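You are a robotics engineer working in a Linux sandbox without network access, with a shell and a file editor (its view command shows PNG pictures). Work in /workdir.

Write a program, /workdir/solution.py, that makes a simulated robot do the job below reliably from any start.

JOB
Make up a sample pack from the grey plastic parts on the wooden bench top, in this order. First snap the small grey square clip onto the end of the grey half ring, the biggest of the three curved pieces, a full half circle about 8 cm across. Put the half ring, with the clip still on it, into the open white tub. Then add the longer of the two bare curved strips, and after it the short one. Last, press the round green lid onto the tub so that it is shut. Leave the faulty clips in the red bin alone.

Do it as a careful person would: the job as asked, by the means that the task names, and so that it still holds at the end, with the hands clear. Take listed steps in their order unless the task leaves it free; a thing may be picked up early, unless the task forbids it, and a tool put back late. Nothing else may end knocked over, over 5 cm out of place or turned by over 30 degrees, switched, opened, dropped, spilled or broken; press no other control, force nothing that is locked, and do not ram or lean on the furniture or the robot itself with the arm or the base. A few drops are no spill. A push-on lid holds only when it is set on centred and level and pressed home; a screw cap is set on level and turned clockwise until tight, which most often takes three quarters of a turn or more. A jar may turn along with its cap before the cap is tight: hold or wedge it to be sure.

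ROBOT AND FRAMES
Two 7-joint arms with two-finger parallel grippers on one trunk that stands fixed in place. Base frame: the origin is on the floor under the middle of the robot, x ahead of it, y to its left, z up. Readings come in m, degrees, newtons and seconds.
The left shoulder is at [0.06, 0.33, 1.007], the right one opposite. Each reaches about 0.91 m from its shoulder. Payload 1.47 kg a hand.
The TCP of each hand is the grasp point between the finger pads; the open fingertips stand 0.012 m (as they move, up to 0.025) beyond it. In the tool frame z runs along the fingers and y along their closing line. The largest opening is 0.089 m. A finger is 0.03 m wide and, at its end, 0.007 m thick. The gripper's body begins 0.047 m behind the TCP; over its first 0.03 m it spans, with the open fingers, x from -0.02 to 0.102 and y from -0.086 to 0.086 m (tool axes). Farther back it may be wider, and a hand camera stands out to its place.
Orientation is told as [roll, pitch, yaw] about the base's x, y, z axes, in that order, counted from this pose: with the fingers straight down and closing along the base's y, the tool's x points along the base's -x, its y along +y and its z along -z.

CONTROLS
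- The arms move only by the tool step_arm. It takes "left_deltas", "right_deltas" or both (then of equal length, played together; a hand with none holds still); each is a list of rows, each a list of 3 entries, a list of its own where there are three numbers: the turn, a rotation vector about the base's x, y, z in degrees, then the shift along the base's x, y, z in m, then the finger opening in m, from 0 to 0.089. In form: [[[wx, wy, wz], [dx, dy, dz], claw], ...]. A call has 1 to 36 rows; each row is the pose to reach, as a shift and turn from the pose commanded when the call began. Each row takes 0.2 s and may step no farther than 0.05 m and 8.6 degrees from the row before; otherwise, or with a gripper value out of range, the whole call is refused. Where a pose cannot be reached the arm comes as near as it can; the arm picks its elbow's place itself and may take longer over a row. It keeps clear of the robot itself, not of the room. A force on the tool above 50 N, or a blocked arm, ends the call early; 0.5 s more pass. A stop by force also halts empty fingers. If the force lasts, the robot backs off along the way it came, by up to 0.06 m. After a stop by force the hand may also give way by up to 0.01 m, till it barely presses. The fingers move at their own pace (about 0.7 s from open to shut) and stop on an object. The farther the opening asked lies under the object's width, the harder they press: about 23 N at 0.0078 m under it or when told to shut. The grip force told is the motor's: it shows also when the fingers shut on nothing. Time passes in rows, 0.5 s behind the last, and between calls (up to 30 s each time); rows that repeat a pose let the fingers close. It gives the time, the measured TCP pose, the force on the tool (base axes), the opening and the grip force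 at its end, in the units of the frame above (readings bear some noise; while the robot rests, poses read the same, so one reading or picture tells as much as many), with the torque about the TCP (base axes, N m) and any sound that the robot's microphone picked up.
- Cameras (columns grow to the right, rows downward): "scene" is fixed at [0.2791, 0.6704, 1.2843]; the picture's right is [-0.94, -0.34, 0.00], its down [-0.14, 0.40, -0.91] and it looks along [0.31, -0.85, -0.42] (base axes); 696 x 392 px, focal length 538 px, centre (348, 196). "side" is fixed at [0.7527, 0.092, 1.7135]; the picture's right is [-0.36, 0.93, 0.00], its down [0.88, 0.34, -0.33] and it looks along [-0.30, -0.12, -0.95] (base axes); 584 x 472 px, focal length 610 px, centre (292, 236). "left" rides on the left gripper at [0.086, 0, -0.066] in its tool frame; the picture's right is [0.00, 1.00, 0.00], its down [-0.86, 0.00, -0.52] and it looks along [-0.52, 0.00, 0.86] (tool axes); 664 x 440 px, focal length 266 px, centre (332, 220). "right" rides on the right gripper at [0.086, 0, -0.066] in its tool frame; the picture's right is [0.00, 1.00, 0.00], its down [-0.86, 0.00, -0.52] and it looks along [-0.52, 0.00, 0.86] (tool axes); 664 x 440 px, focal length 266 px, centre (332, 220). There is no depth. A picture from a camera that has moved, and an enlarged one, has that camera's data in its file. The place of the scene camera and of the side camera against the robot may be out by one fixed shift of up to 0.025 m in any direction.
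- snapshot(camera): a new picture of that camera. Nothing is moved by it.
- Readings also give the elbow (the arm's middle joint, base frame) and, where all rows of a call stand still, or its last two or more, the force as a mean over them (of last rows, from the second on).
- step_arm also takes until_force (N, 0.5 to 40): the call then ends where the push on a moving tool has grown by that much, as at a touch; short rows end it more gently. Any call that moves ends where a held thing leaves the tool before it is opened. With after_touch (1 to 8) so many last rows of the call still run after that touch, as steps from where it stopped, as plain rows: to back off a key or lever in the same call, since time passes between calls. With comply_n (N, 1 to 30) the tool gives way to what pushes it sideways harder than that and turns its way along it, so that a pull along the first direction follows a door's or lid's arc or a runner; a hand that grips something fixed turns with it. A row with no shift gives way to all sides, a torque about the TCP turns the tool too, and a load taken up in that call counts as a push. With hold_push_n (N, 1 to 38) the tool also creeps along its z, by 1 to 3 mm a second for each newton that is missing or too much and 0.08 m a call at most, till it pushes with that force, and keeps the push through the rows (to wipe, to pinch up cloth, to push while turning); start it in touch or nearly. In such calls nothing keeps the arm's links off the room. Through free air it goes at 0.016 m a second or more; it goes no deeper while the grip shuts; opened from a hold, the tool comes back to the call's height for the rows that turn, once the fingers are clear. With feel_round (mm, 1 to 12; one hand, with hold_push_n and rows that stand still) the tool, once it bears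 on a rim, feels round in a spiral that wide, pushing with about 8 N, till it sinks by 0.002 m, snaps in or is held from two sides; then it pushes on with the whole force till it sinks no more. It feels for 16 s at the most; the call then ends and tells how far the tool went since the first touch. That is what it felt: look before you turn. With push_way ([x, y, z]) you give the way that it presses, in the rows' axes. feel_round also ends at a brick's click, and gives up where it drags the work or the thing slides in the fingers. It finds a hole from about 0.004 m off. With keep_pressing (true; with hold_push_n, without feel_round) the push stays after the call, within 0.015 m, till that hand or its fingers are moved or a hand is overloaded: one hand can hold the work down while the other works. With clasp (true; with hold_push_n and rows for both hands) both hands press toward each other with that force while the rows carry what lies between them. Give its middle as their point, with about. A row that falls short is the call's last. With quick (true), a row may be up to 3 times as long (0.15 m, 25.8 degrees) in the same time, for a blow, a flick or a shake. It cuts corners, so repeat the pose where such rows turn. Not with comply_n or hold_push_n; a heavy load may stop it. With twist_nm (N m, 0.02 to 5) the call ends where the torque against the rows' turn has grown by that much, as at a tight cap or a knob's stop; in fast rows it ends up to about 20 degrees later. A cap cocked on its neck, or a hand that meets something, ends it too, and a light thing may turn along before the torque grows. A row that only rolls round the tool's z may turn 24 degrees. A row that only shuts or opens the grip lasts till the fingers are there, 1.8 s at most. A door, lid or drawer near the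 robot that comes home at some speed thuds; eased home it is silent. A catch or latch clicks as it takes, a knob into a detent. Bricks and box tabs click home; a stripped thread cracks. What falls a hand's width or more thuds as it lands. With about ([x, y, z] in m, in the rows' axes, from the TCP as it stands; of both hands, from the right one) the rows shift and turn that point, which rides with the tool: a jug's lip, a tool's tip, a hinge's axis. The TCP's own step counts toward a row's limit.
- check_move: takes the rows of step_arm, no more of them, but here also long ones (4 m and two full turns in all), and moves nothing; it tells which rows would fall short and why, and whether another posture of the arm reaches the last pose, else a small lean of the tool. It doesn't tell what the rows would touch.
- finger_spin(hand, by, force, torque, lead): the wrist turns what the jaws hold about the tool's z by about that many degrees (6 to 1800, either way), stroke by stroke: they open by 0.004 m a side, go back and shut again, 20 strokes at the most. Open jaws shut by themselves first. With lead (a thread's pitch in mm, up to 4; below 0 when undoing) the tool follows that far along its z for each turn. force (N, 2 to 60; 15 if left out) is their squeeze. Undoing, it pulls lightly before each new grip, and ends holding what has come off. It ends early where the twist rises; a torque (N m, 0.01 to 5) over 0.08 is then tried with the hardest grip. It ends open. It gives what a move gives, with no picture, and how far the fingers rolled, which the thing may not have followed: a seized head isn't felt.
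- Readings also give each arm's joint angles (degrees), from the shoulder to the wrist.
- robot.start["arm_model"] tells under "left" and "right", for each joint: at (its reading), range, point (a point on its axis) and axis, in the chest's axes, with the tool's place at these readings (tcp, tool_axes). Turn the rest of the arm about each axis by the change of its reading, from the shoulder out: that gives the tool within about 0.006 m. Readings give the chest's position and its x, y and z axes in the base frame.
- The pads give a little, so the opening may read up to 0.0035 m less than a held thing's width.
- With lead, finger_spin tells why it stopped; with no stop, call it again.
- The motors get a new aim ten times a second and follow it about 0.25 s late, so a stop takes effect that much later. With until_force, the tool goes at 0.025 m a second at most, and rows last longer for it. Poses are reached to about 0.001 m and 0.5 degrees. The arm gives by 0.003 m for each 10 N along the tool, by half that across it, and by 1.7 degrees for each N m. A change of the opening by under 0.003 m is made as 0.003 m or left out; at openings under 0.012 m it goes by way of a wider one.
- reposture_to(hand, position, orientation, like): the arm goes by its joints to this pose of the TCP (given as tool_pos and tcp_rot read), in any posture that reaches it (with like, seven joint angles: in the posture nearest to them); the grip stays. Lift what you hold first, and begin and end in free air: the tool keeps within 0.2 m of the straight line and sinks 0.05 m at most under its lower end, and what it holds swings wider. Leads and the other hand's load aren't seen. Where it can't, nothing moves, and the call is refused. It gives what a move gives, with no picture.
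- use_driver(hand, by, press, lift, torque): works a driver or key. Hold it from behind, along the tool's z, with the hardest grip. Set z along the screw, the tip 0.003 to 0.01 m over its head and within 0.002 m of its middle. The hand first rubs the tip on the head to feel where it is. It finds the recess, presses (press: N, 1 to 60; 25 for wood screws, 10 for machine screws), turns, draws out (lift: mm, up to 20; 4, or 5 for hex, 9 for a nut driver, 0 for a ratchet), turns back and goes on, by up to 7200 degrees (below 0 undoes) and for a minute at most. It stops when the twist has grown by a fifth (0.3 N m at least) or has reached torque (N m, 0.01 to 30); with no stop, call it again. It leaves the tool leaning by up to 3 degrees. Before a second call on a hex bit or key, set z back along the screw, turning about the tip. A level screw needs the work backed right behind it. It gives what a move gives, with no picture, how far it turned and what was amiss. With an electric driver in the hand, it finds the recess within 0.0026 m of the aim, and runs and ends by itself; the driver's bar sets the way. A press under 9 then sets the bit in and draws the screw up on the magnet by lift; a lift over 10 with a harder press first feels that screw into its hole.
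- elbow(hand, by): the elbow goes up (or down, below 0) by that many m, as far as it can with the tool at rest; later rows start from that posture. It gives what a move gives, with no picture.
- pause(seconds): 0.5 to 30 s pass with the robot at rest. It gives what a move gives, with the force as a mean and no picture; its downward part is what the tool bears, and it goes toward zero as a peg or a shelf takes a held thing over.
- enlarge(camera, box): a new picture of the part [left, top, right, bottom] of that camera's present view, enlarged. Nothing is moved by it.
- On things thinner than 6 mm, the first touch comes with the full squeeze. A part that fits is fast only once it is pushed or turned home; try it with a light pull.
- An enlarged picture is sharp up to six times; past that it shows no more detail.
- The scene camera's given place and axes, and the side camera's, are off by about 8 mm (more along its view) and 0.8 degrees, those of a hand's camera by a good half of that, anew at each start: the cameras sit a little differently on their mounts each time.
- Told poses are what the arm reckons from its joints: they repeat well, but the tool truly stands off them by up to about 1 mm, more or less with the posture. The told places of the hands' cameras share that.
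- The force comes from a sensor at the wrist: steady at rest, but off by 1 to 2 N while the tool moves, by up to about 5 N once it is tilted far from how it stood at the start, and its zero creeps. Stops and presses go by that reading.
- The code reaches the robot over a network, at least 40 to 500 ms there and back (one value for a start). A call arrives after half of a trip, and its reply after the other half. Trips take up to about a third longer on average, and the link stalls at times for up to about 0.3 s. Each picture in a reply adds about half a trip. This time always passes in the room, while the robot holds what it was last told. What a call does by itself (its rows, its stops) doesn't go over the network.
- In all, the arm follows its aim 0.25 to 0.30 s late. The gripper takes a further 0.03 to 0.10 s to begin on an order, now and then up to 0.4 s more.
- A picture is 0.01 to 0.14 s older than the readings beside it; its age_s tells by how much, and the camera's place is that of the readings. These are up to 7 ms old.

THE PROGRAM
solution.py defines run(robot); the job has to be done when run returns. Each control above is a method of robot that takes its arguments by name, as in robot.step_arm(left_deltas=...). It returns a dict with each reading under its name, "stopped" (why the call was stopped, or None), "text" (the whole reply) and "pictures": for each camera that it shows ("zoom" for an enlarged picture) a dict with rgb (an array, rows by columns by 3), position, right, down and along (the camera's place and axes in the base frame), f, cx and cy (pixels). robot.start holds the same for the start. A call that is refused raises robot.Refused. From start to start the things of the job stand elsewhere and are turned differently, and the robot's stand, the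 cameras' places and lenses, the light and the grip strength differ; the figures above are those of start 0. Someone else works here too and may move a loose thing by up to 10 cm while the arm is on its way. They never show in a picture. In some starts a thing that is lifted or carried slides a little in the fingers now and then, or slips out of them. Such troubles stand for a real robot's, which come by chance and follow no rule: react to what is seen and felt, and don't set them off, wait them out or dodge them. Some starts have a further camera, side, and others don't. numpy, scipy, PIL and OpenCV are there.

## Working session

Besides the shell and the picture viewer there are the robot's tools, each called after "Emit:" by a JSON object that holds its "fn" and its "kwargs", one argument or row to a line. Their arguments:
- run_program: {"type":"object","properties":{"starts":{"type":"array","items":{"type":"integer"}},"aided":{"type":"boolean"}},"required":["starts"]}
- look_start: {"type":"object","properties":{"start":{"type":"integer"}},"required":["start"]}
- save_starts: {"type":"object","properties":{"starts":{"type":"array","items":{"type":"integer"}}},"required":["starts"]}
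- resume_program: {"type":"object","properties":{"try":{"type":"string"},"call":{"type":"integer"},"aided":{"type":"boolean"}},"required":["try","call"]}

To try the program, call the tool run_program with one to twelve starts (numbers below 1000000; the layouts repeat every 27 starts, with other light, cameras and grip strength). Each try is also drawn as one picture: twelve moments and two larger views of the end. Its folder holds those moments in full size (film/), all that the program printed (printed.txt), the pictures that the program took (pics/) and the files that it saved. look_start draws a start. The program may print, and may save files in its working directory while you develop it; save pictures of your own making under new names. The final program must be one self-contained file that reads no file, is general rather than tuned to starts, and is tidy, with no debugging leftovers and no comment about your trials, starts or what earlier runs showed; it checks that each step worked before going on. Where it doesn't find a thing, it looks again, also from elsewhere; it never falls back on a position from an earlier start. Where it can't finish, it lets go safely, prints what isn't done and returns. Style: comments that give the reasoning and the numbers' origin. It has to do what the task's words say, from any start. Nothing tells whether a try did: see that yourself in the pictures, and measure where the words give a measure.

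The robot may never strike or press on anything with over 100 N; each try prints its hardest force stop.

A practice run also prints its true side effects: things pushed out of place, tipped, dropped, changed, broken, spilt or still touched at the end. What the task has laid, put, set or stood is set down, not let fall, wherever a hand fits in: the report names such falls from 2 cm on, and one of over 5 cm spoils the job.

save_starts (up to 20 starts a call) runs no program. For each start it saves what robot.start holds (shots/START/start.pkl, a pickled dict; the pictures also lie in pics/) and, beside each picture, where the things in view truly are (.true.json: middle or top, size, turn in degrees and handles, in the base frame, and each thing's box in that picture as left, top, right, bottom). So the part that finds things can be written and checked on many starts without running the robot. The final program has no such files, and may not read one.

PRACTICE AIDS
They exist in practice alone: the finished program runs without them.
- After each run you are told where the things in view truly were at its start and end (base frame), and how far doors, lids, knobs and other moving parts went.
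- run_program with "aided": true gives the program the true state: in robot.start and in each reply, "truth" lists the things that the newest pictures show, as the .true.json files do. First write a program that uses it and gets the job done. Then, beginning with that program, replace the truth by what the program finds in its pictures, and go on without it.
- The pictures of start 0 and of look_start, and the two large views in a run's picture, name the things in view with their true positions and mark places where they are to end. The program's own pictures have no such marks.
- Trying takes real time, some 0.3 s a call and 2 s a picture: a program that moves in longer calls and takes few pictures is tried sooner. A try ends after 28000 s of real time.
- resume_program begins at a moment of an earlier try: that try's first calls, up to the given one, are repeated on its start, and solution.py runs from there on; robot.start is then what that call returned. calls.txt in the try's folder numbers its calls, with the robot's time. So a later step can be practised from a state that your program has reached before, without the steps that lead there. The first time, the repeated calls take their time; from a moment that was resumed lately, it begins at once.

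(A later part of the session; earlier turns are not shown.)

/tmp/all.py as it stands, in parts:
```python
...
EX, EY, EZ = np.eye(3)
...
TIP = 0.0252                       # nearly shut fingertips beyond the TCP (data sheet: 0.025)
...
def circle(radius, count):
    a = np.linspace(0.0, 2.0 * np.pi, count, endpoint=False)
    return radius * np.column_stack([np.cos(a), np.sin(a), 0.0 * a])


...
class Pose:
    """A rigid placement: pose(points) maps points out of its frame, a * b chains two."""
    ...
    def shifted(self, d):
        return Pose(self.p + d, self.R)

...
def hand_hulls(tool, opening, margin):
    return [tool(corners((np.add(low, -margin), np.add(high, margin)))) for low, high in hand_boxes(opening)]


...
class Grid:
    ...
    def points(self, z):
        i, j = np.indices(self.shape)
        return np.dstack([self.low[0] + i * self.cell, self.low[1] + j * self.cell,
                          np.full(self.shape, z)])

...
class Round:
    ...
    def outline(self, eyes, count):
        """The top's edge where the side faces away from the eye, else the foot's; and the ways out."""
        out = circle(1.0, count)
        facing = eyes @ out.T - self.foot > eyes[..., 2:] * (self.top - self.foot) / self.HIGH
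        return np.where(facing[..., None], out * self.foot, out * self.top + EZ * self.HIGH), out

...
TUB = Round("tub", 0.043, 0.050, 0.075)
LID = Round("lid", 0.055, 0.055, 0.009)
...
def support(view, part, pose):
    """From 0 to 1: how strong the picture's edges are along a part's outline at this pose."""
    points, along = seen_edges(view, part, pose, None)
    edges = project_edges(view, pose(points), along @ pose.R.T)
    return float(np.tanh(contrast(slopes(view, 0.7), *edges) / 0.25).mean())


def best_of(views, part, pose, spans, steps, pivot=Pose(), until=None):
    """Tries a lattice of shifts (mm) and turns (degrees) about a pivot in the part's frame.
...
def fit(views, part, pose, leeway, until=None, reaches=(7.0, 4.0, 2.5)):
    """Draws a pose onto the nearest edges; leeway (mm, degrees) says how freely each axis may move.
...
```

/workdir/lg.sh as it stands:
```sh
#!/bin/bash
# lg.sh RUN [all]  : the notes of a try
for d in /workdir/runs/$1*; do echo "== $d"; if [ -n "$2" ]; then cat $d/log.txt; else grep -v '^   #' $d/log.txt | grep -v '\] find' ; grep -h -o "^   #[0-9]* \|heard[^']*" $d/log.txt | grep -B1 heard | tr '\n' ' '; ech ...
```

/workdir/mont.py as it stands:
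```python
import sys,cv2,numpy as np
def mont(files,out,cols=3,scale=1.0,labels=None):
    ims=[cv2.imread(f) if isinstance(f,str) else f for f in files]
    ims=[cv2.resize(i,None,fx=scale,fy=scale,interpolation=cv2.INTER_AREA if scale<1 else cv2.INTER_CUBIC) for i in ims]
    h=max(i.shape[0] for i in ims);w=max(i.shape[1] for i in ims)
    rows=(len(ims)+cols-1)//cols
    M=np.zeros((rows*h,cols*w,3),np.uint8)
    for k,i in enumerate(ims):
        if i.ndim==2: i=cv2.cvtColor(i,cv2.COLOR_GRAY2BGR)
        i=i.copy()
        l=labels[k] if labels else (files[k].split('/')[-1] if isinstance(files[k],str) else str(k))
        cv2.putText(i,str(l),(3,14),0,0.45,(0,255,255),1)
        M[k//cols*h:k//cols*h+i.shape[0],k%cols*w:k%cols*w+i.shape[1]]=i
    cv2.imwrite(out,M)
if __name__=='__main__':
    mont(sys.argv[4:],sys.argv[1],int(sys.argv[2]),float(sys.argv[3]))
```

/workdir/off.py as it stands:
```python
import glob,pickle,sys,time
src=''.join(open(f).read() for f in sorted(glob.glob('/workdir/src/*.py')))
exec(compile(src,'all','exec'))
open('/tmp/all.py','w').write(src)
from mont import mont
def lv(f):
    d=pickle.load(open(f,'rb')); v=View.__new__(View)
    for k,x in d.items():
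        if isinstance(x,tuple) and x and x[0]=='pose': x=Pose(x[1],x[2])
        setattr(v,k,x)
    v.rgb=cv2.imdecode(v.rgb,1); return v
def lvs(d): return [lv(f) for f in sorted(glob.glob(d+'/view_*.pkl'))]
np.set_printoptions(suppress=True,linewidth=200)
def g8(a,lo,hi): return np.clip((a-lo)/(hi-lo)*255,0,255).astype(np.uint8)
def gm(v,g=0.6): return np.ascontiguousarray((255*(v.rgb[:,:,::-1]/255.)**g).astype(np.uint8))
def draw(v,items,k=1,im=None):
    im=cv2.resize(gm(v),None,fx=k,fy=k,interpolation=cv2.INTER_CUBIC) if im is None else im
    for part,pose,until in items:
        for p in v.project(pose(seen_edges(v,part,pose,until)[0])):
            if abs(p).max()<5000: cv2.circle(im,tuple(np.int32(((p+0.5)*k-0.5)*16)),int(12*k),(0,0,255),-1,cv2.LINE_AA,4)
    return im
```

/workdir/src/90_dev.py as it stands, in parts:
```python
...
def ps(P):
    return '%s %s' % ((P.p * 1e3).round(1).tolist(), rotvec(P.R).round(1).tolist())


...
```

View /workdir/v/a.png

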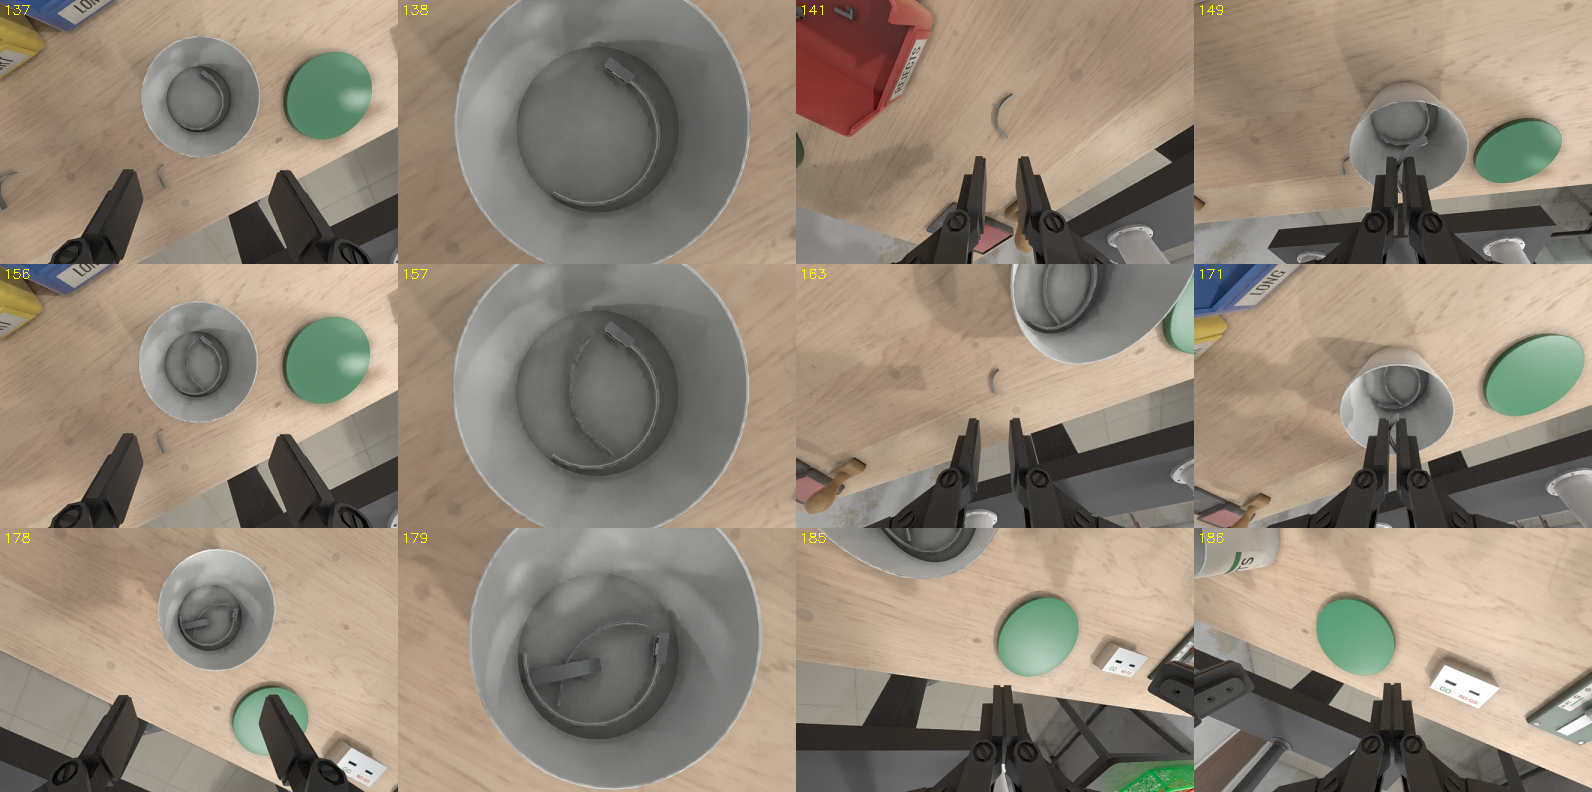

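Emit:
{"fn": "run_program", "kwargs": {
  "starts": [1,2]
}}

```text
start 1: the program ran to its end; ended at 352 s after 211 calls; force stops 0; side effects: tub was pushed out of place; picture: runs/022_start1/film.png
truly, at the start (base frame, m): half ring middle [0.662, 0.145, 0.824], turned -103.0 degrees; packing tub middle [0.842, -0.281, 0.858], turned -58.0 degrees; long curved strip middle [0.647, 0.215, 0.824], turned -168.0 degrees; short curved strip middle [0.556, 0.021, 0.824], turned -154.0 degrees; tub lid middle [0.54, -0.22, 0.824], turned 180.0 degrees; rubber stamp middle [0.518, 0.34, 0.859], turned -85.0 degrees; gauge block middle [0.548, -0.37, 0.83], turned -90.0 degrees; grey clip middle [0.63, -0.047, 0.822], turned 180.0 degrees
truly, at the end (base frame, m): half ring middle [0.613, -0.068, 0.829], turned -29.0 degrees; packing tub middle [0.621, -0.071, 0.858], turned -60.0 degrees; long curved strip middle [0.622, -0.076, 0.828], turned 148.0 degrees; short curved strip middle [0.622, -0.072, 0.83], turned -101.0 degrees; tub lid middle [0.539, -0.218, 0.824], turned 180.0 degrees; gauge block middle [0.548, -0.37, 0.83], turned -90.0 degrees; grey clip middle [0.639, -0.095, 0.832], turned -32.0 degrees; red peak marker middle [0.601, -0.502, 0.839], slid to 0.0 (shut 0.0, open 0.025); pull tester fork middle [0.597, -0.52, 0.839], slid to -0.0 (shut 0.0, open 0.025); blue sorting bin middle [0.848, -0.03, 0.857], turned -90.0 degrees; desk fan speed dial middle [0.832, -0.62, 0.867], turned to 0.0 degrees (shut 0.0, open 120.0); bottom right parts cabinet drawer middle [0.963, -0.216, 1.149], slid to 0.0 (shut 0.0, open 0.125); yellow sorting bin middle [0.848, 0.1, 0.857], turned -90.0 degrees
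truly, parts that move: bottom left parts cabinet drawer slides from 0 (shut) to 125 (open) mm: 0 at the start, 0 to 0 on the way, 0 at the end; bottom second parts cabinet drawer slides from 0 (shut) to 125 (open) mm: 0 at the start, 0 to 0 on the way, 0 at the end; red peak marker slides from 0 (shut) to 25 (open) mm: 0 at the start, 0 to 0 on the way, 0 at the end; bottom third parts cabinet drawer slides from 0 (shut) to 125 (open) mm: 0 at the start, 0 to 0 on the way, 0 at the end; pull tester fork slides from 0 (shut) to 25 (open) mm: -0 at the start, -0 to -0 on the way, -0 at the end; bottom right parts cabinet drawer slides from 0 (shut) to 125 (open) mm: 0 at the start, 0 to 0 on the way, 0 at the end; third right parts cabinet drawer slides from 0 (shut) to 125 (open) mm: 0 at the start, 0 to 0 on the way, 0 at the end; desk lamp switch slides from 0 (shut) to 2 (open) mm: -0 at the start, -0 to -0 on the way, -0 at the end

start 2: the program ran to its end; ended at 416 s after 233 calls; force stops 0; side effects: tub was pushed out of place; picture: runs/022_start2/film.png
truly, at the start (base frame, m): half ring middle [0.712, 0.145, 0.824], turned -103.0 degrees; packing tub middle [0.922, -0.203, 0.858], turned -136.0 degrees; long curved strip middle [0.697, 0.215, 0.824], turned -168.0 degrees; short curved strip middle [0.606, 0.021, 0.824], turned -154.0 degrees; tub lid middle [0.59, -0.22, 0.824], turned -180.0 degrees; gauge block middle [0.598, -0.37, 0.83], turned -90.0 degrees; rubber stamp middle [0.568, 0.34, 0.859], turned -85.0 degrees; grey clip middle [0.68, -0.047, 0.822], turned 180.0 degrees
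truly, at the end (base frame, m): half ring middle [0.611, -0.097, 0.829], turned 15.0 degrees; packing tub middle [0.618, -0.092, 0.858], turned -137.0 degrees; long curved strip middle [0.6, -0.077, 0.833], turned -21.0 degrees; short curved strip middle [0.627, -0.09, 0.828], turned 118.0 degrees; tub lid middle [0.59, -0.218, 0.824], turned -180.0 degrees; gauge block middle [0.598, -0.37, 0.83], turned -90.0 degrees; grey clip middle [0.649, -0.098, 0.832], turned 6.0 degrees; red peak marker middle [0.651, -0.501, 0.839], slid to 0.0 (shut 0.0, open 0.025); pull tester fork middle [0.648, -0.52, 0.839], slid to -0.0 (shut 0.0, open 0.025); blue sorting bin middle [0.898, -0.03, 0.857], turned -90.0 degrees; bottom right parts cabinet drawer middle [1.013, -0.215, 1.149], slid to 0.0 (shut 0.0, open 0.125); desk fan speed dial middle [0.883, -0.62, 0.867], turned to 0.0 degrees (shut 0.0, open 120.0); bottom third parts cabinet drawer middle [1.013, -0.118, 1.149], slid to 0.0 (shut 0.0, open 0.125)
truly, parts that move: desk lamp switch slides from 0 (shut) to 2 (open) mm: -0 at the start, -0 to -0 on the way, -0 at the end; pull tester fork slides from 0 (shut) to 25 (open) mm: -0 at the start, -0 to -0 on the way, -0 at the end; bottom right parts cabinet drawer slides from 0 (shut) to 125 (open) mm: 0 at the start, 0 to 0 on the way, 0 at the end; red peak marker slides from 0 (shut) to 25 (open) mm: 0 at the start, 0 to 0 on the way, 0 at the end; bottom third parts cabinet drawer slides from 0 (shut) to 125 (open) mm: 0 at the start, 0 to 0 on the way, 0 at the end; bottom second parts cabinet drawer slides from 0 (shut) to 125 (open) mm: 0 at the start, 0 to 0 on the way, 0 at the end; bottom left parts cabinet drawer slides from 0 (shut) to 125 (open) mm: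 0 at the start, 0 to 0 on the way, 0 at the end; desk fan speed dial turns from 0 (shut) to 120 (open) degrees: 0 at the start, 0 to 0 on the way, 0 at the end
```

```bash
cd /workdir; ./lg.sh $(ls runs | tail -1 | cut -c1-3) | grep -v "  at " | cut -c1-250
```

```text
== /workdir/runs/022_start1
[18] touch 0.828 [np.float64(0.8199), np.float64(0.8202)]
[34] calib 1254 0.1894 [-2.9, -1.7, 4.2, 0.0, -0.0, -0.3, 1.3, -2.7, -0.6, -0.2, -0.1, 0.3]
[40] clip 1.0 0.15575679 0.4404 [-0.0061  0.0768  0.1826]
[44] clip 1.0 0.46055627 0.4428 [ 0.0716 -0.0009  0.1827]
[48] clip 1.0 0.4155035 0.394 [ 0.0704 -0.001   0.0995]
[56] ring twins [(0.83, 0.856), (0.95, 0.918)]
[61] junction 0.0174 [580.0, 0.0, 905.0] [-43.9, 11.8, -28.4]
[65] in hand half ring 0.9773 [-1.1, -0.1, -0.7] [-0.9, 0.7, -1.3]
[69] in hand clip 0.9894 [0.2, -0.3, -1.7] [-0.1, 0.8, -0.0]
[75] tail 0.625 [0.4, 0.6, 1.6] [0.2, -0.9, 0.0]
[99] in hand half ring 0.6591 [0.3, -0.2, -6.6] [0.4, 3.2, 0.6]
[105] spot 0.003 [ 0.623 -0.075  0.82 ] 0.0157 0.01231629
[105] carry right 0.0199 [ 0.7325 -0.1782  0.82  ] 0.015
[116] deep [0.8, 18.7, 45.6] [0.0, 179.4, 14.1] 0.0186
[124] short by [ 0.      0.0002 -0.0007]
[138] deep [-1.3, -8.3, 43.2] [0.0, 180.0, 0.0] 0.0191
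[143] short by [ 0.     -0.0001  0.0003]
[160] deep [-1.4, -3.3, 43.2] [0.0, 180.0, 0.0] 0.0199
[171] short by [ 0.0008 -0.0003  0.0004]
[177] clasp 0.0157 [('[508.2, -163.9, 846.5] [162.6, 43.6, 4.6]', array([-0.5      ,  0.8660254,  0.       ])), ('[573.4, -276.9, 846.5] [-162.6, -43.6, 4.6]', array([ 0.5      , -0.8660254, -0.       ]))]
[191] lid in hands 0.9865 0.119 [-0.1, -1.0, -2.1] [-1.5, -1.1, -0.0]
[195] lid in hands 0.88 0.1192 [-0.1, -0.9, -2.4] [-1.3, -0.1, -0.0]
[195] lid off [-15.4144  14.6294 -89.0253]
[199] lid in hands 0.9178 0.1186 [-0.2, -0.7, -2.1] [-1.1, -0.2, -0.0]
[199] lid off [ 11.1521 -16.1133 -88.5853]
[203] lid in hands 0.9178 0.1191 [-0.3, -0.6, -2.1] [-0.8, -0.2, 0.0]
[203] lid off [  6.1715  -3.1658 -89.396 ]
[207] lid in hands 0.973 0.1193 [0.0, -0.8, -2.4] [-0.5, 0.6, 0.0]
[207] lid off [-10.2176   7.1308 -89.0341]
[211] TROUBLE the lid does not get over the tub
   #87  heard: snap 
== /workdir/runs/022_start2
[18] touch 0.834 [np.float64(0.82), np.float64(0.8195)]
[34] calib 1106 0.2113 [3.9, -0.9, 4.6, -0.2, -0.4, 0.7, -3.1, 0.8, 8.8, 0.0, 0.2, -0.6]
[40] clip 1.0 0.11040379 0.4578 [-0.0105  0.0693  0.1769]
[44] clip 1.0 0.4646872 0.4607 [0.0646 0.0032 0.1769]
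[48] clip 0.9787 0.42969406 0.4159 [0.065  0.0025 0.0938]
[58] ring twins [(0.94, 0.925), (0.82, 0.859)]
[63] junction 0.0174 [640.0, 0.0, 904.8] [-43.9, 11.8, -28.4]
[67] in hand half ring 0.9773 [0.2, 0.2, -2.2] [-1.2, 0.1, 1.4]
[71] in hand clip 0.9681 [-0.3, -0.4, -1.0] [-0.1, 0.7, -0.1]
[77] tail 0.875 [0.2, 0.8, 3.2] [0.1, 0.3, 0.1]
[86] in hand half ring 0.9773 [-0.1, 0.1, -0.1] [0.2, 0.3, 0.2]
[89] in hand clip 0.9574 [0.0, 0.0, 0.1] [0.0, -0.1, 0.0]
[95] tail 0.6964 [0.3, 1.3, 3.2] [0.1, -0.4, -0.1]
[105] in hand half ring 0.9773 [0.0, 0.0, -0.0] [0.0, -0.2, -0.0]
[108] in hand clip 1.0 [-0.1, -0.0, -0.1] [0.0, 0.1, -0.1]
[114] tail 1.0 [0.2, 1.1, 3.4] [-0.1, -0.5, 0.2]
[136] in hand half ring 0.8182 [1.0, 0.1, -6.2] [3.7, 5.1, 2.7]
[142] spot -0.0077 [ 0.623  -0.096   0.8198] 0.0141 0.01231629
[142] carry right -0.0035 [ 0.7727 -0.1496  0.8198] 0.015
[153] deep [-0.4, 18.7, 45.6] [0.0, 179.4, 14.1] 0.0178
[162] short by [-0.0004 -0.0001 -0.0001]
[181] deep [-1.3, -8.3, 43.2] [0.0, 180.0, 0.0] 0.0109
[187] short by [-0.0007  0.      0.0008]
[201] deep [-1.4, -3.3, 43.2] [0.0, 180.0, 0.0] 0.0104
[206] short by [0.0003 0.0015 0.0002]
[212] clasp 0.0141 [('[541.4, -179.0, 846.3] [153.1, 71.4, 7.5]', array([-0.76604444,  0.64278761,  0.        ])), ('[641.4, -262.9, 846.3] [-153.1, -71.4, 7.5]', array([ 0.76604444, -0.64278761, -0.        ]))]
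[225] lid in hands 0.7867 0.1187 [0.2, -1.6, -1.7] [-1.0, -1.8, -0.0]
[229] lid in hands 0.7867 0.1184 [1.0, -2.1, -2.5] [-1.7, -1.0, 0.0]
[233] TROUBLE the tub is no longer where it was
   #125  heard: snap 
```

```bash
cd /workdir && python3 - <<'E'
from off import *
A=lvs('runs/022_start1');B=lvs('runs/022_start2')
V=A[-10:-4]+B[-4:]+[v for v in A if v.n==99]+[v for v in B if v.n==136]
mont([gm(v,0.7) for v in V],'v/a.png',4,0.6,[v.n for v in V])
E
sed -n '/^\[77\]/,/^\[136\]/p' runs/022_start2/log.txt | cut -c1-200 | sed 's/ q\[.*\]//'
```

```text
[77] tail 0.875 [0.2, 0.8, 3.2] [0.1, 0.3, 0.1]
   #78 t145 step_  r [0.6623, -0.0303, 0.9206] [44.3, 1.0, -28.5] F[0.0, 0.2, -0.1] op0.0144/28  
   #79 t146 step_  r [0.6622, -0.0303, 0.9219] [43.7, 1.3, -29.0] F[0.1, 0.3, -0.3] op0.0144/28  
   #80 t148 step_  r [0.6617, -0.0305, 0.9218] [43.7, 1.3, -29.0] F[0.4, 0.4, 0.0] op0.0144/28  
   #82 t152 step_ {'until_force': 3.0} r [0.6583, -0.0299, 0.9212] [44.1, 1.3, -28.7] F[0.7, -0.5, 0.0] op0.0144/28 STOP stopped in row 6 (right hand): the force on the
[82]   at [-0.4  0.8  0.3] [-0.8  0.5  0.4]
   #83 t154 step_  r [0.6807, -0.042, 0.9204] [44.1, 1.4, -28.8] F[0.3, 0.0, 0.1] op0.0144/28  
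   #84 t155 step_  r [0.7245, -0.0665, 0.9197] [44.1, 1.4, -28.8] F[-0.1, 0.0, -0.1] op0.0144/28  
[86] in hand half ring 0.9773 [-0.1, 0.1, -0.1] [0.2, 0.3, 0.2]
   #87 t159 step_ {'until_force': 5.0} r [0.7088, -0.0607, 0.9177] [44.1, 1.4, -28.7] F[0.2, 0.2, 0.2] op0.0144/28  
[89] in hand clip 0.9574 [0.0, 0.0, 0.1] [0.0, -0.1, 0.0]
   #90 t162 step_  r [0.7095, -0.0612, 0.9178] [44.0, 1.9, -29.5] F[0.1, 0.4, -0.4] op0.0144/28  
   #93 t165 step_  r [0.6632, -0.0353, 0.9195] [44.1, 1.4, -29.5] F[-0.2, 0.1, 0.1] op0.0144/28  
[95] tail 0.6964 [0.3, 1.3, 3.2] [0.1, -0.4, -0.1]
   #96 t169 step_  r [0.6616, -0.0293, 0.9207] [44.1, 1.4, -29.0] F[0.5, 0.1, 0.1] op0.0144/28  
   #97 t170 step_  r [0.6612, -0.0304, 0.9205] [44.2, 1.0, -29.0] F[0.6, 0.1, -0.1] op0.0144/27  
   #98 t172 step_  r [0.6617, -0.029, 0.9203] [43.6, 1.3, -29.0] F[0.6, 0.2, 0.2] op0.0144/28  
   #99 t174 step_  r [0.6613, -0.0303, 0.9202] [44.4, 1.0, -29.2] F[0.6, 0.2, -0.1] op0.0144/28  
   #101 t177 step_ {'until_force': 3.0} r [0.6583, -0.0285, 0.9205] [44.3, 1.4, -29.5] F[3.0, -1.3, -0.5] op0.0144/28  
[101]   at [-0.4  0.   0.3] [-2.8  0.4 -0.1]
   #102 t179 step_  r [0.6786, -0.0392, 0.9199] [44.3, 1.5, -29.3] F[0.6, 0.4, 0.1] op0.0144/27  
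   #103 t180 step_  r [0.7217, -0.0639, 0.9188] [44.3, 1.5, -29.3] F[0.1, 0.3, 0.2] op0.0144/28  
[105] in hand half ring 0.9773 [0.0, 0.0, -0.0] [0.0, -0.2, -0.0]
   #106 t184 step_ {'until_force': 5.0} r [0.7093, -0.0604, 0.9184] [43.8, 1.4, -29.3] F[0.6, 0.1, -0.2] op0.0144/28  
[108] in hand clip 1.0 [-0.1, -0.0, -0.1] [0.0, 0.1, -0.1]
   #109 t187 step_  r [0.7084, -0.0607, 0.9179] [44.2, 1.5, -29.3] F[0.1, 0.2, -0.2] op0.0144/28  
   #112 t190 step_  r [0.6637, -0.0363, 0.92] [43.9, 1.3, -28.9] F[0.4, 0.4, -0.4] op0.0144/28  
[114] tail 1.0 [0.2, 1.1, 3.4] [-0.1, -0.5, 0.2]
   #115 t194 step_  r [0.6608, -0.0298, 0.922] [44.1, 0.9, -28.8] F[0.2, 0.4, -0.3] op0.0144/28  
   #116 t195 step_  r [0.6607, -0.0314, 0.922] [43.9, 1.4, -28.9] F[0.5, 0.4, 0.2] op0.0144/27  
   #117 t197 step_  r [0.6617, -0.0302, 0.922] [43.9, 1.4, -28.4] F[0.6, 0.4, 0.1] op0.0144/28  
   #118 t198 step_  r [0.6603, -0.0313, 0.9222] [44.5, 1.1, -28.3] F[0.7, 0.4, -0.1] op0.0144/28  
   #120 t202 step_ {'until_force': 3.0} r [0.6563, -0.0282, 0.9219] [43.9, 1.4, -28.8] F[0.6, 0.4, 0.1] op0.0144/28  
[120]   at [ 2.4  0.2 -0.2] [ 0.1 -0.1  0.2]
   #121 t204 step_  r [0.6571, -0.0263, 0.9205] [43.9, 1.4, -28.8] F[-0.1, -0.8, 0.9] op0.0144/28  
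   #122 t206 step_ {'until_force': 6.0} r [0.6503, -0.0231, 0.9207] [43.9, 1.3, -28.8] F[0.6, -1.4, 1.3] op0.0144/28  
[122]   at [ 9.9  0.2 -1.9] [-0.7  0.2  2.1]
   #123 t207 step_  r [0.6496, -0.0236, 0.9217] [43.9, 1.4, -28.8] F[0.7, 0.1, 0.4] op0.0144/28  
   #124 t210 step_ {'hold_push_n': 8, 'push_way': [-0.876, 0.482, 0.023]} r [0.6454, -0.0238, 0.9214] [43.9, 0.9, -29.6] F[8.0, -1.7, -1.5] op0.0144/28  
[124]   at [11.2 -0.  -1.2] [-7.4 -0.4 -2. ]
   #125 t212 step_ {'hold_push_n': 11, 'push_way': [-0.876, 0.482, 0.023]} r [0.6436, -0.0233, 0.9218] [43.9, 0.7, -29.9] F[10.5, -3.0, -2.7] op0.0144/28  ['heard: snap
   #126 t214 step_  r [0.647, -0.022, 0.9204] [43.9, 1.1, -29.2] F[3.9, -2.2, 0.0] op0.0144/28  
   #127 t216 step_  r [0.6479, -0.0221, 0.9204] [44.0, 1.3, -29.0] F[2.6, -1.2, 0.7] op0.0144/28  
   #128 t218 step_  r [0.6482, -0.0224, 0.9207] [44.0, 1.3, -28.9] F[1.7, -0.7, 1.1] op0.0144/28  
[128]   at [11.7 -0.2 -1.7] [-1.4 -0.5  1.2]
   #129 t220 step_  r [0.6486, -0.0227, 0.9209] [43.9, 1.4, -28.8] F[-0.6, -0.1, 1.0] op0.0144/28  
[129]   at [11.8 -0.1 -1.6] [0.9 0.  1.5]
   #130 t221 step_  r [0.649, -0.0227, 0.921] [43.9, 1.4, -28.7] F[-2.1, 0.5, 0.7] op0.0144/28  
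[130]   at [11.7 -0.1 -1.7] [2.5 0.4 1.4]
   #131 t223 step_  r [0.6483, -0.0231, 0.9212] [43.9, 1.4, -28.8] F[-0.4, 1.4, 0.2] op0.0144/28  
   #132 t225 step_  r [0.6478, -0.0227, 0.9209] [43.9, 1.3, -28.9] F[1.8, 0.6, 0.1] op0.0144/28  
   #133 t226 step_  r [0.6471, -0.0225, 0.9211] [44.0, 1.3, -28.9] F[0.4, 0.1, 0.5] op0.0256/0  
   #134 t228 step_  r [0.6312, -0.0534, 0.9571] [43.9, 1.3, -28.9] F[0.5, 0.5, 0.3] op0.0256/0  
[136] in hand half ring 0.8182 [1.0, 0.1, -6.2] [3.7, 5.1, 2.7]
```

View /workdir/v/a.png

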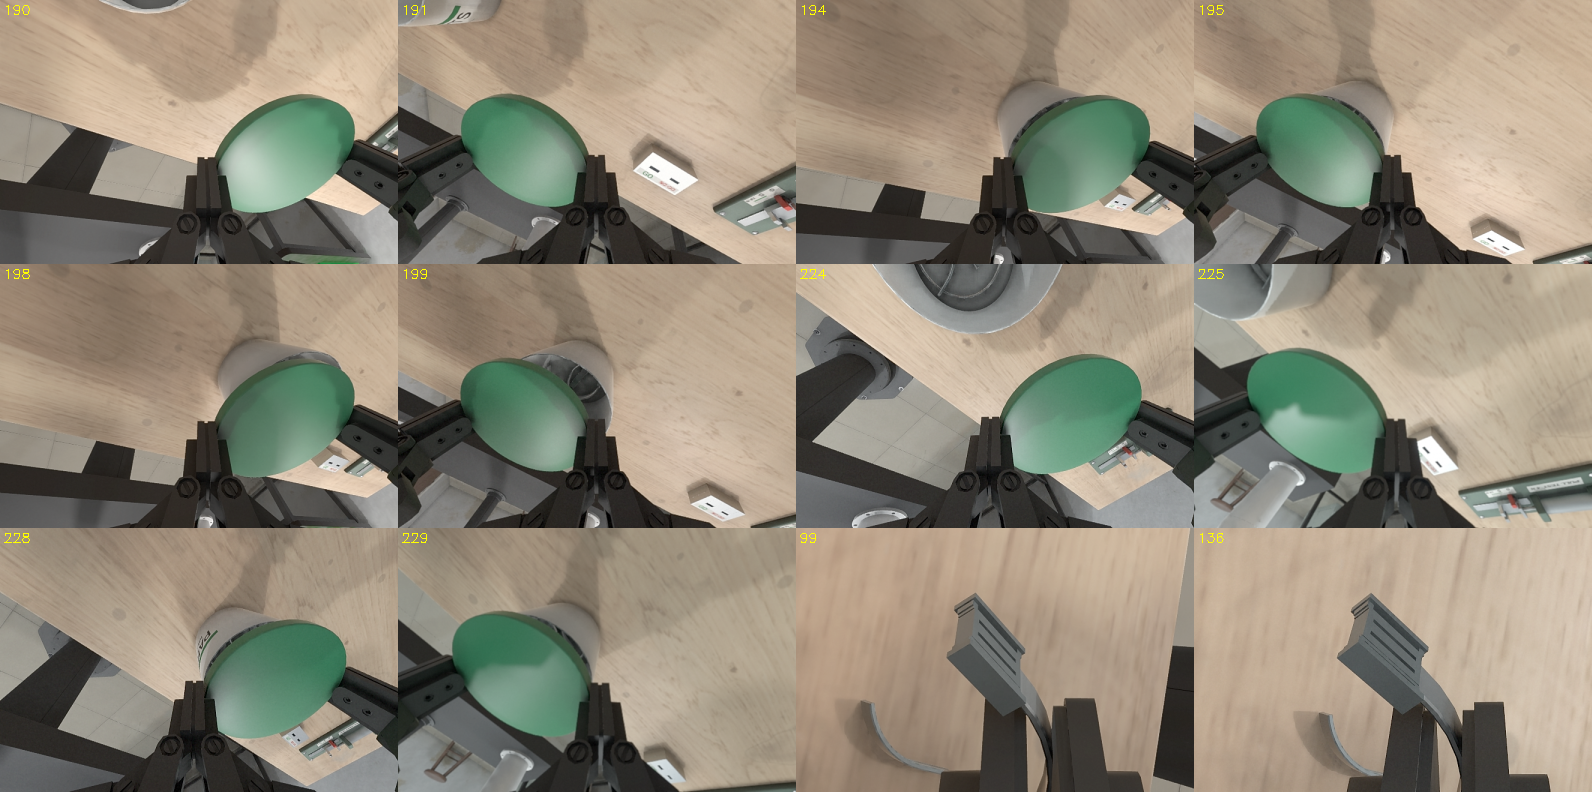

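```bash
cd /workdir && cat > ed.py <<'E'
def sub(f,a,b):
    import glob
    f=glob.glob('/workdir/src/%s*'%f)[0]
    s=open(f).read(); assert s.count(a)==1,(f,a,s.count(a)); open(f,'w').write(s.replace(a,b))
E
python3 - <<'E'
from ed import sub
sub('30','''        points, out = self.outline(eye, 72)
        return points, np.cross(EZ, out)
''','''        points, out = self.outline(eye, 72)
        near = points[:, 2] == 0.0  # there the top's edge shows as well
        return (np.concatenate([points, out[near] * self.top + EZ * self.HIGH]),
                np.cross(EZ, np.concatenate([out, out[near]])))
''')
E
cat > t8.py <<'E'
from off import *
ims=[]
for d,pairs,true in (('022_start1',[(194,195),(198,199),(202,203)],[.621,-.071,.82]),('022_start2',[(228,229)],[.618,-.092,.82])):
    A={v.n:v for v in lvs('runs/'+d)}
    for pr in pairs:
        V=[A[n] for n in pr]
        for v,o in zip(V,V[::-1]): v.blockers=hand_hulls(o.tool,o.opening,0.008)
        tips=[v.tool(TIP*EZ) for v in V]
        pose=best_of(V, LID, Pose(np.mean(tips, 0) - 0.002 * EZ), (8, 8, 4, 0, 0, 0), (1,) * 6)
        pose,share=fit(V,LID,pose,[3,3,2,2,2,0.01]); print('lid',share,ps(pose.shifted(-np.mean(tips,0))))
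        rim=circle(LID.top+0.001,24)
        for v in V: v.blockers.append(pose(np.concatenate([rim,rim+EZ*LID.HIGH])))
        for off in ([0,0,0],[.002,0,0],[0,.003,0],[0,-.01,0],[.02,0,0],[-.02,0.02,0],[.05,0,0]):
            P=Pose(np.add(true,off))
            t,s=fit(V,TUB,P,[3,3,.1,.01,.01,.01]); print(off,round(s,2),((t.p-true)*1e3).round(1),[round(support(v,TUB,t),2) for v in V])
            if not any(off): ims+=[draw(v,[(TUB,t,None),(LID,pose,None)],1.5)[100:560,150:850] for v in V]
mont(ims[:2]+ims[-2:],'v/a.png',2,1)
E
python3 t8.py
```

```text
lid 0.9252336448598131 [-0.1, -0.7, -2.2] [-1.3, -0.3, 0.0]
[0, 0, 0] 0.93 [ 0.2 -0.   0. ] [0.8, 0.77]
[0.002, 0, 0] 0.92 [ 0.2 -0.   0. ] [0.8, 0.77]
[0, 0.003, 0] 0.93 [ 0.2 -0.   0. ] [0.8, 0.77]
[0, -0.01, 0] 0.47 [-0.5 -3.1 -0. ] [0.41, 0.52]
[0.02, 0, 0] 0.18 [19.   0.6 -0. ] [0.21, 0.18]
[-0.02, 0.02, 0] 0.14 [-19.3  19.7  -0. ] [0.17, 0.24]
[0.05, 0, 0] 0.03 [48.3 -1.6 -0. ] [0.11, 0.1]
lid 0.897196261682243 [-0.2, -0.4, -2.1] [-1.4, -0.2, -0.0]
[0, 0, 0] 0.73 [0.2 0.  0. ] [0.78, 0.77]
[0.002, 0, 0] 0.75 [0.2 0.1 0. ] [0.78, 0.77]
[0, 0.003, 0] 0.75 [0.2 0.1 0. ] [0.78, 0.77]
[0, -0.01, 0] 0.49 [-0.4 -3.5 -0. ] [0.48, 0.44]
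[0.02, 0, 0] 0.19 [19.8  1.7 -0. ] [0.18, 0.18]
[-0.02, 0.02, 0] 0.15 [-17.3  17.8  -0. ] [0.16, 0.29]
[0.05, 0, 0] 0.05 [50.9 -0.4 -0. ] [0.09, 0.1]
lid 0.897196261682243 [-0.1, -0.6, -2.1] [-0.7, -0.0, -0.0]
[0, 0, 0] 0.84 [ 0.3 -0.2  0.1] [0.83, 0.83]
[0.002, 0, 0] 0.84 [ 0.3 -0.2  0.1] [0.83, 0.83]
[0, 0.003, 0] 0.84 [ 0.3 -0.2  0.1] [0.83, 0.83]
[0, -0.01, 0] 0.25 [-1.3 -8.9  0. ] [0.14, 0.42]
[0.02, 0, 0] 0.14 [19.8 -0.8  0. ] [0.2, 0.19]
[-0.02, 0.02, 0] 0.13 [-20.3  21.6  -0. ] [0.16, 0.26]
[0.05, 0, 0] 0.03 [51.1 -1.4  0. ] [0.12, 0.09]
lid 0.8378378378378378 [0.3, -0.7, -1.5] [-1.2, -2.0, 0.0]
[0, 0, 0] 0.86 [-0.1 -2.1  0. ] [0.89, 0.7]
[0.002, 0, 0] 0.88 [-0.1 -2.1  0. ] [0.89, 0.7]
[0, 0.003, 0] 0.66 [-0.3 -1.6  0. ] [0.84, 0.78]
[0, -0.01, 0] 0.48 [ 0.4 -6.3  0. ] [0.49, 0.51]
[0.02, 0, 0] 0.22 [20.9  0.3 -0. ] [0.29, 0.21]
[-0.02, 0.02, 0] 0.09 [-20.   16.1  -0. ] [0.18, 0.24]
[0.05, 0, 0] 0.11 [52.   3.8 -0. ] [0.15, 0.1]
```

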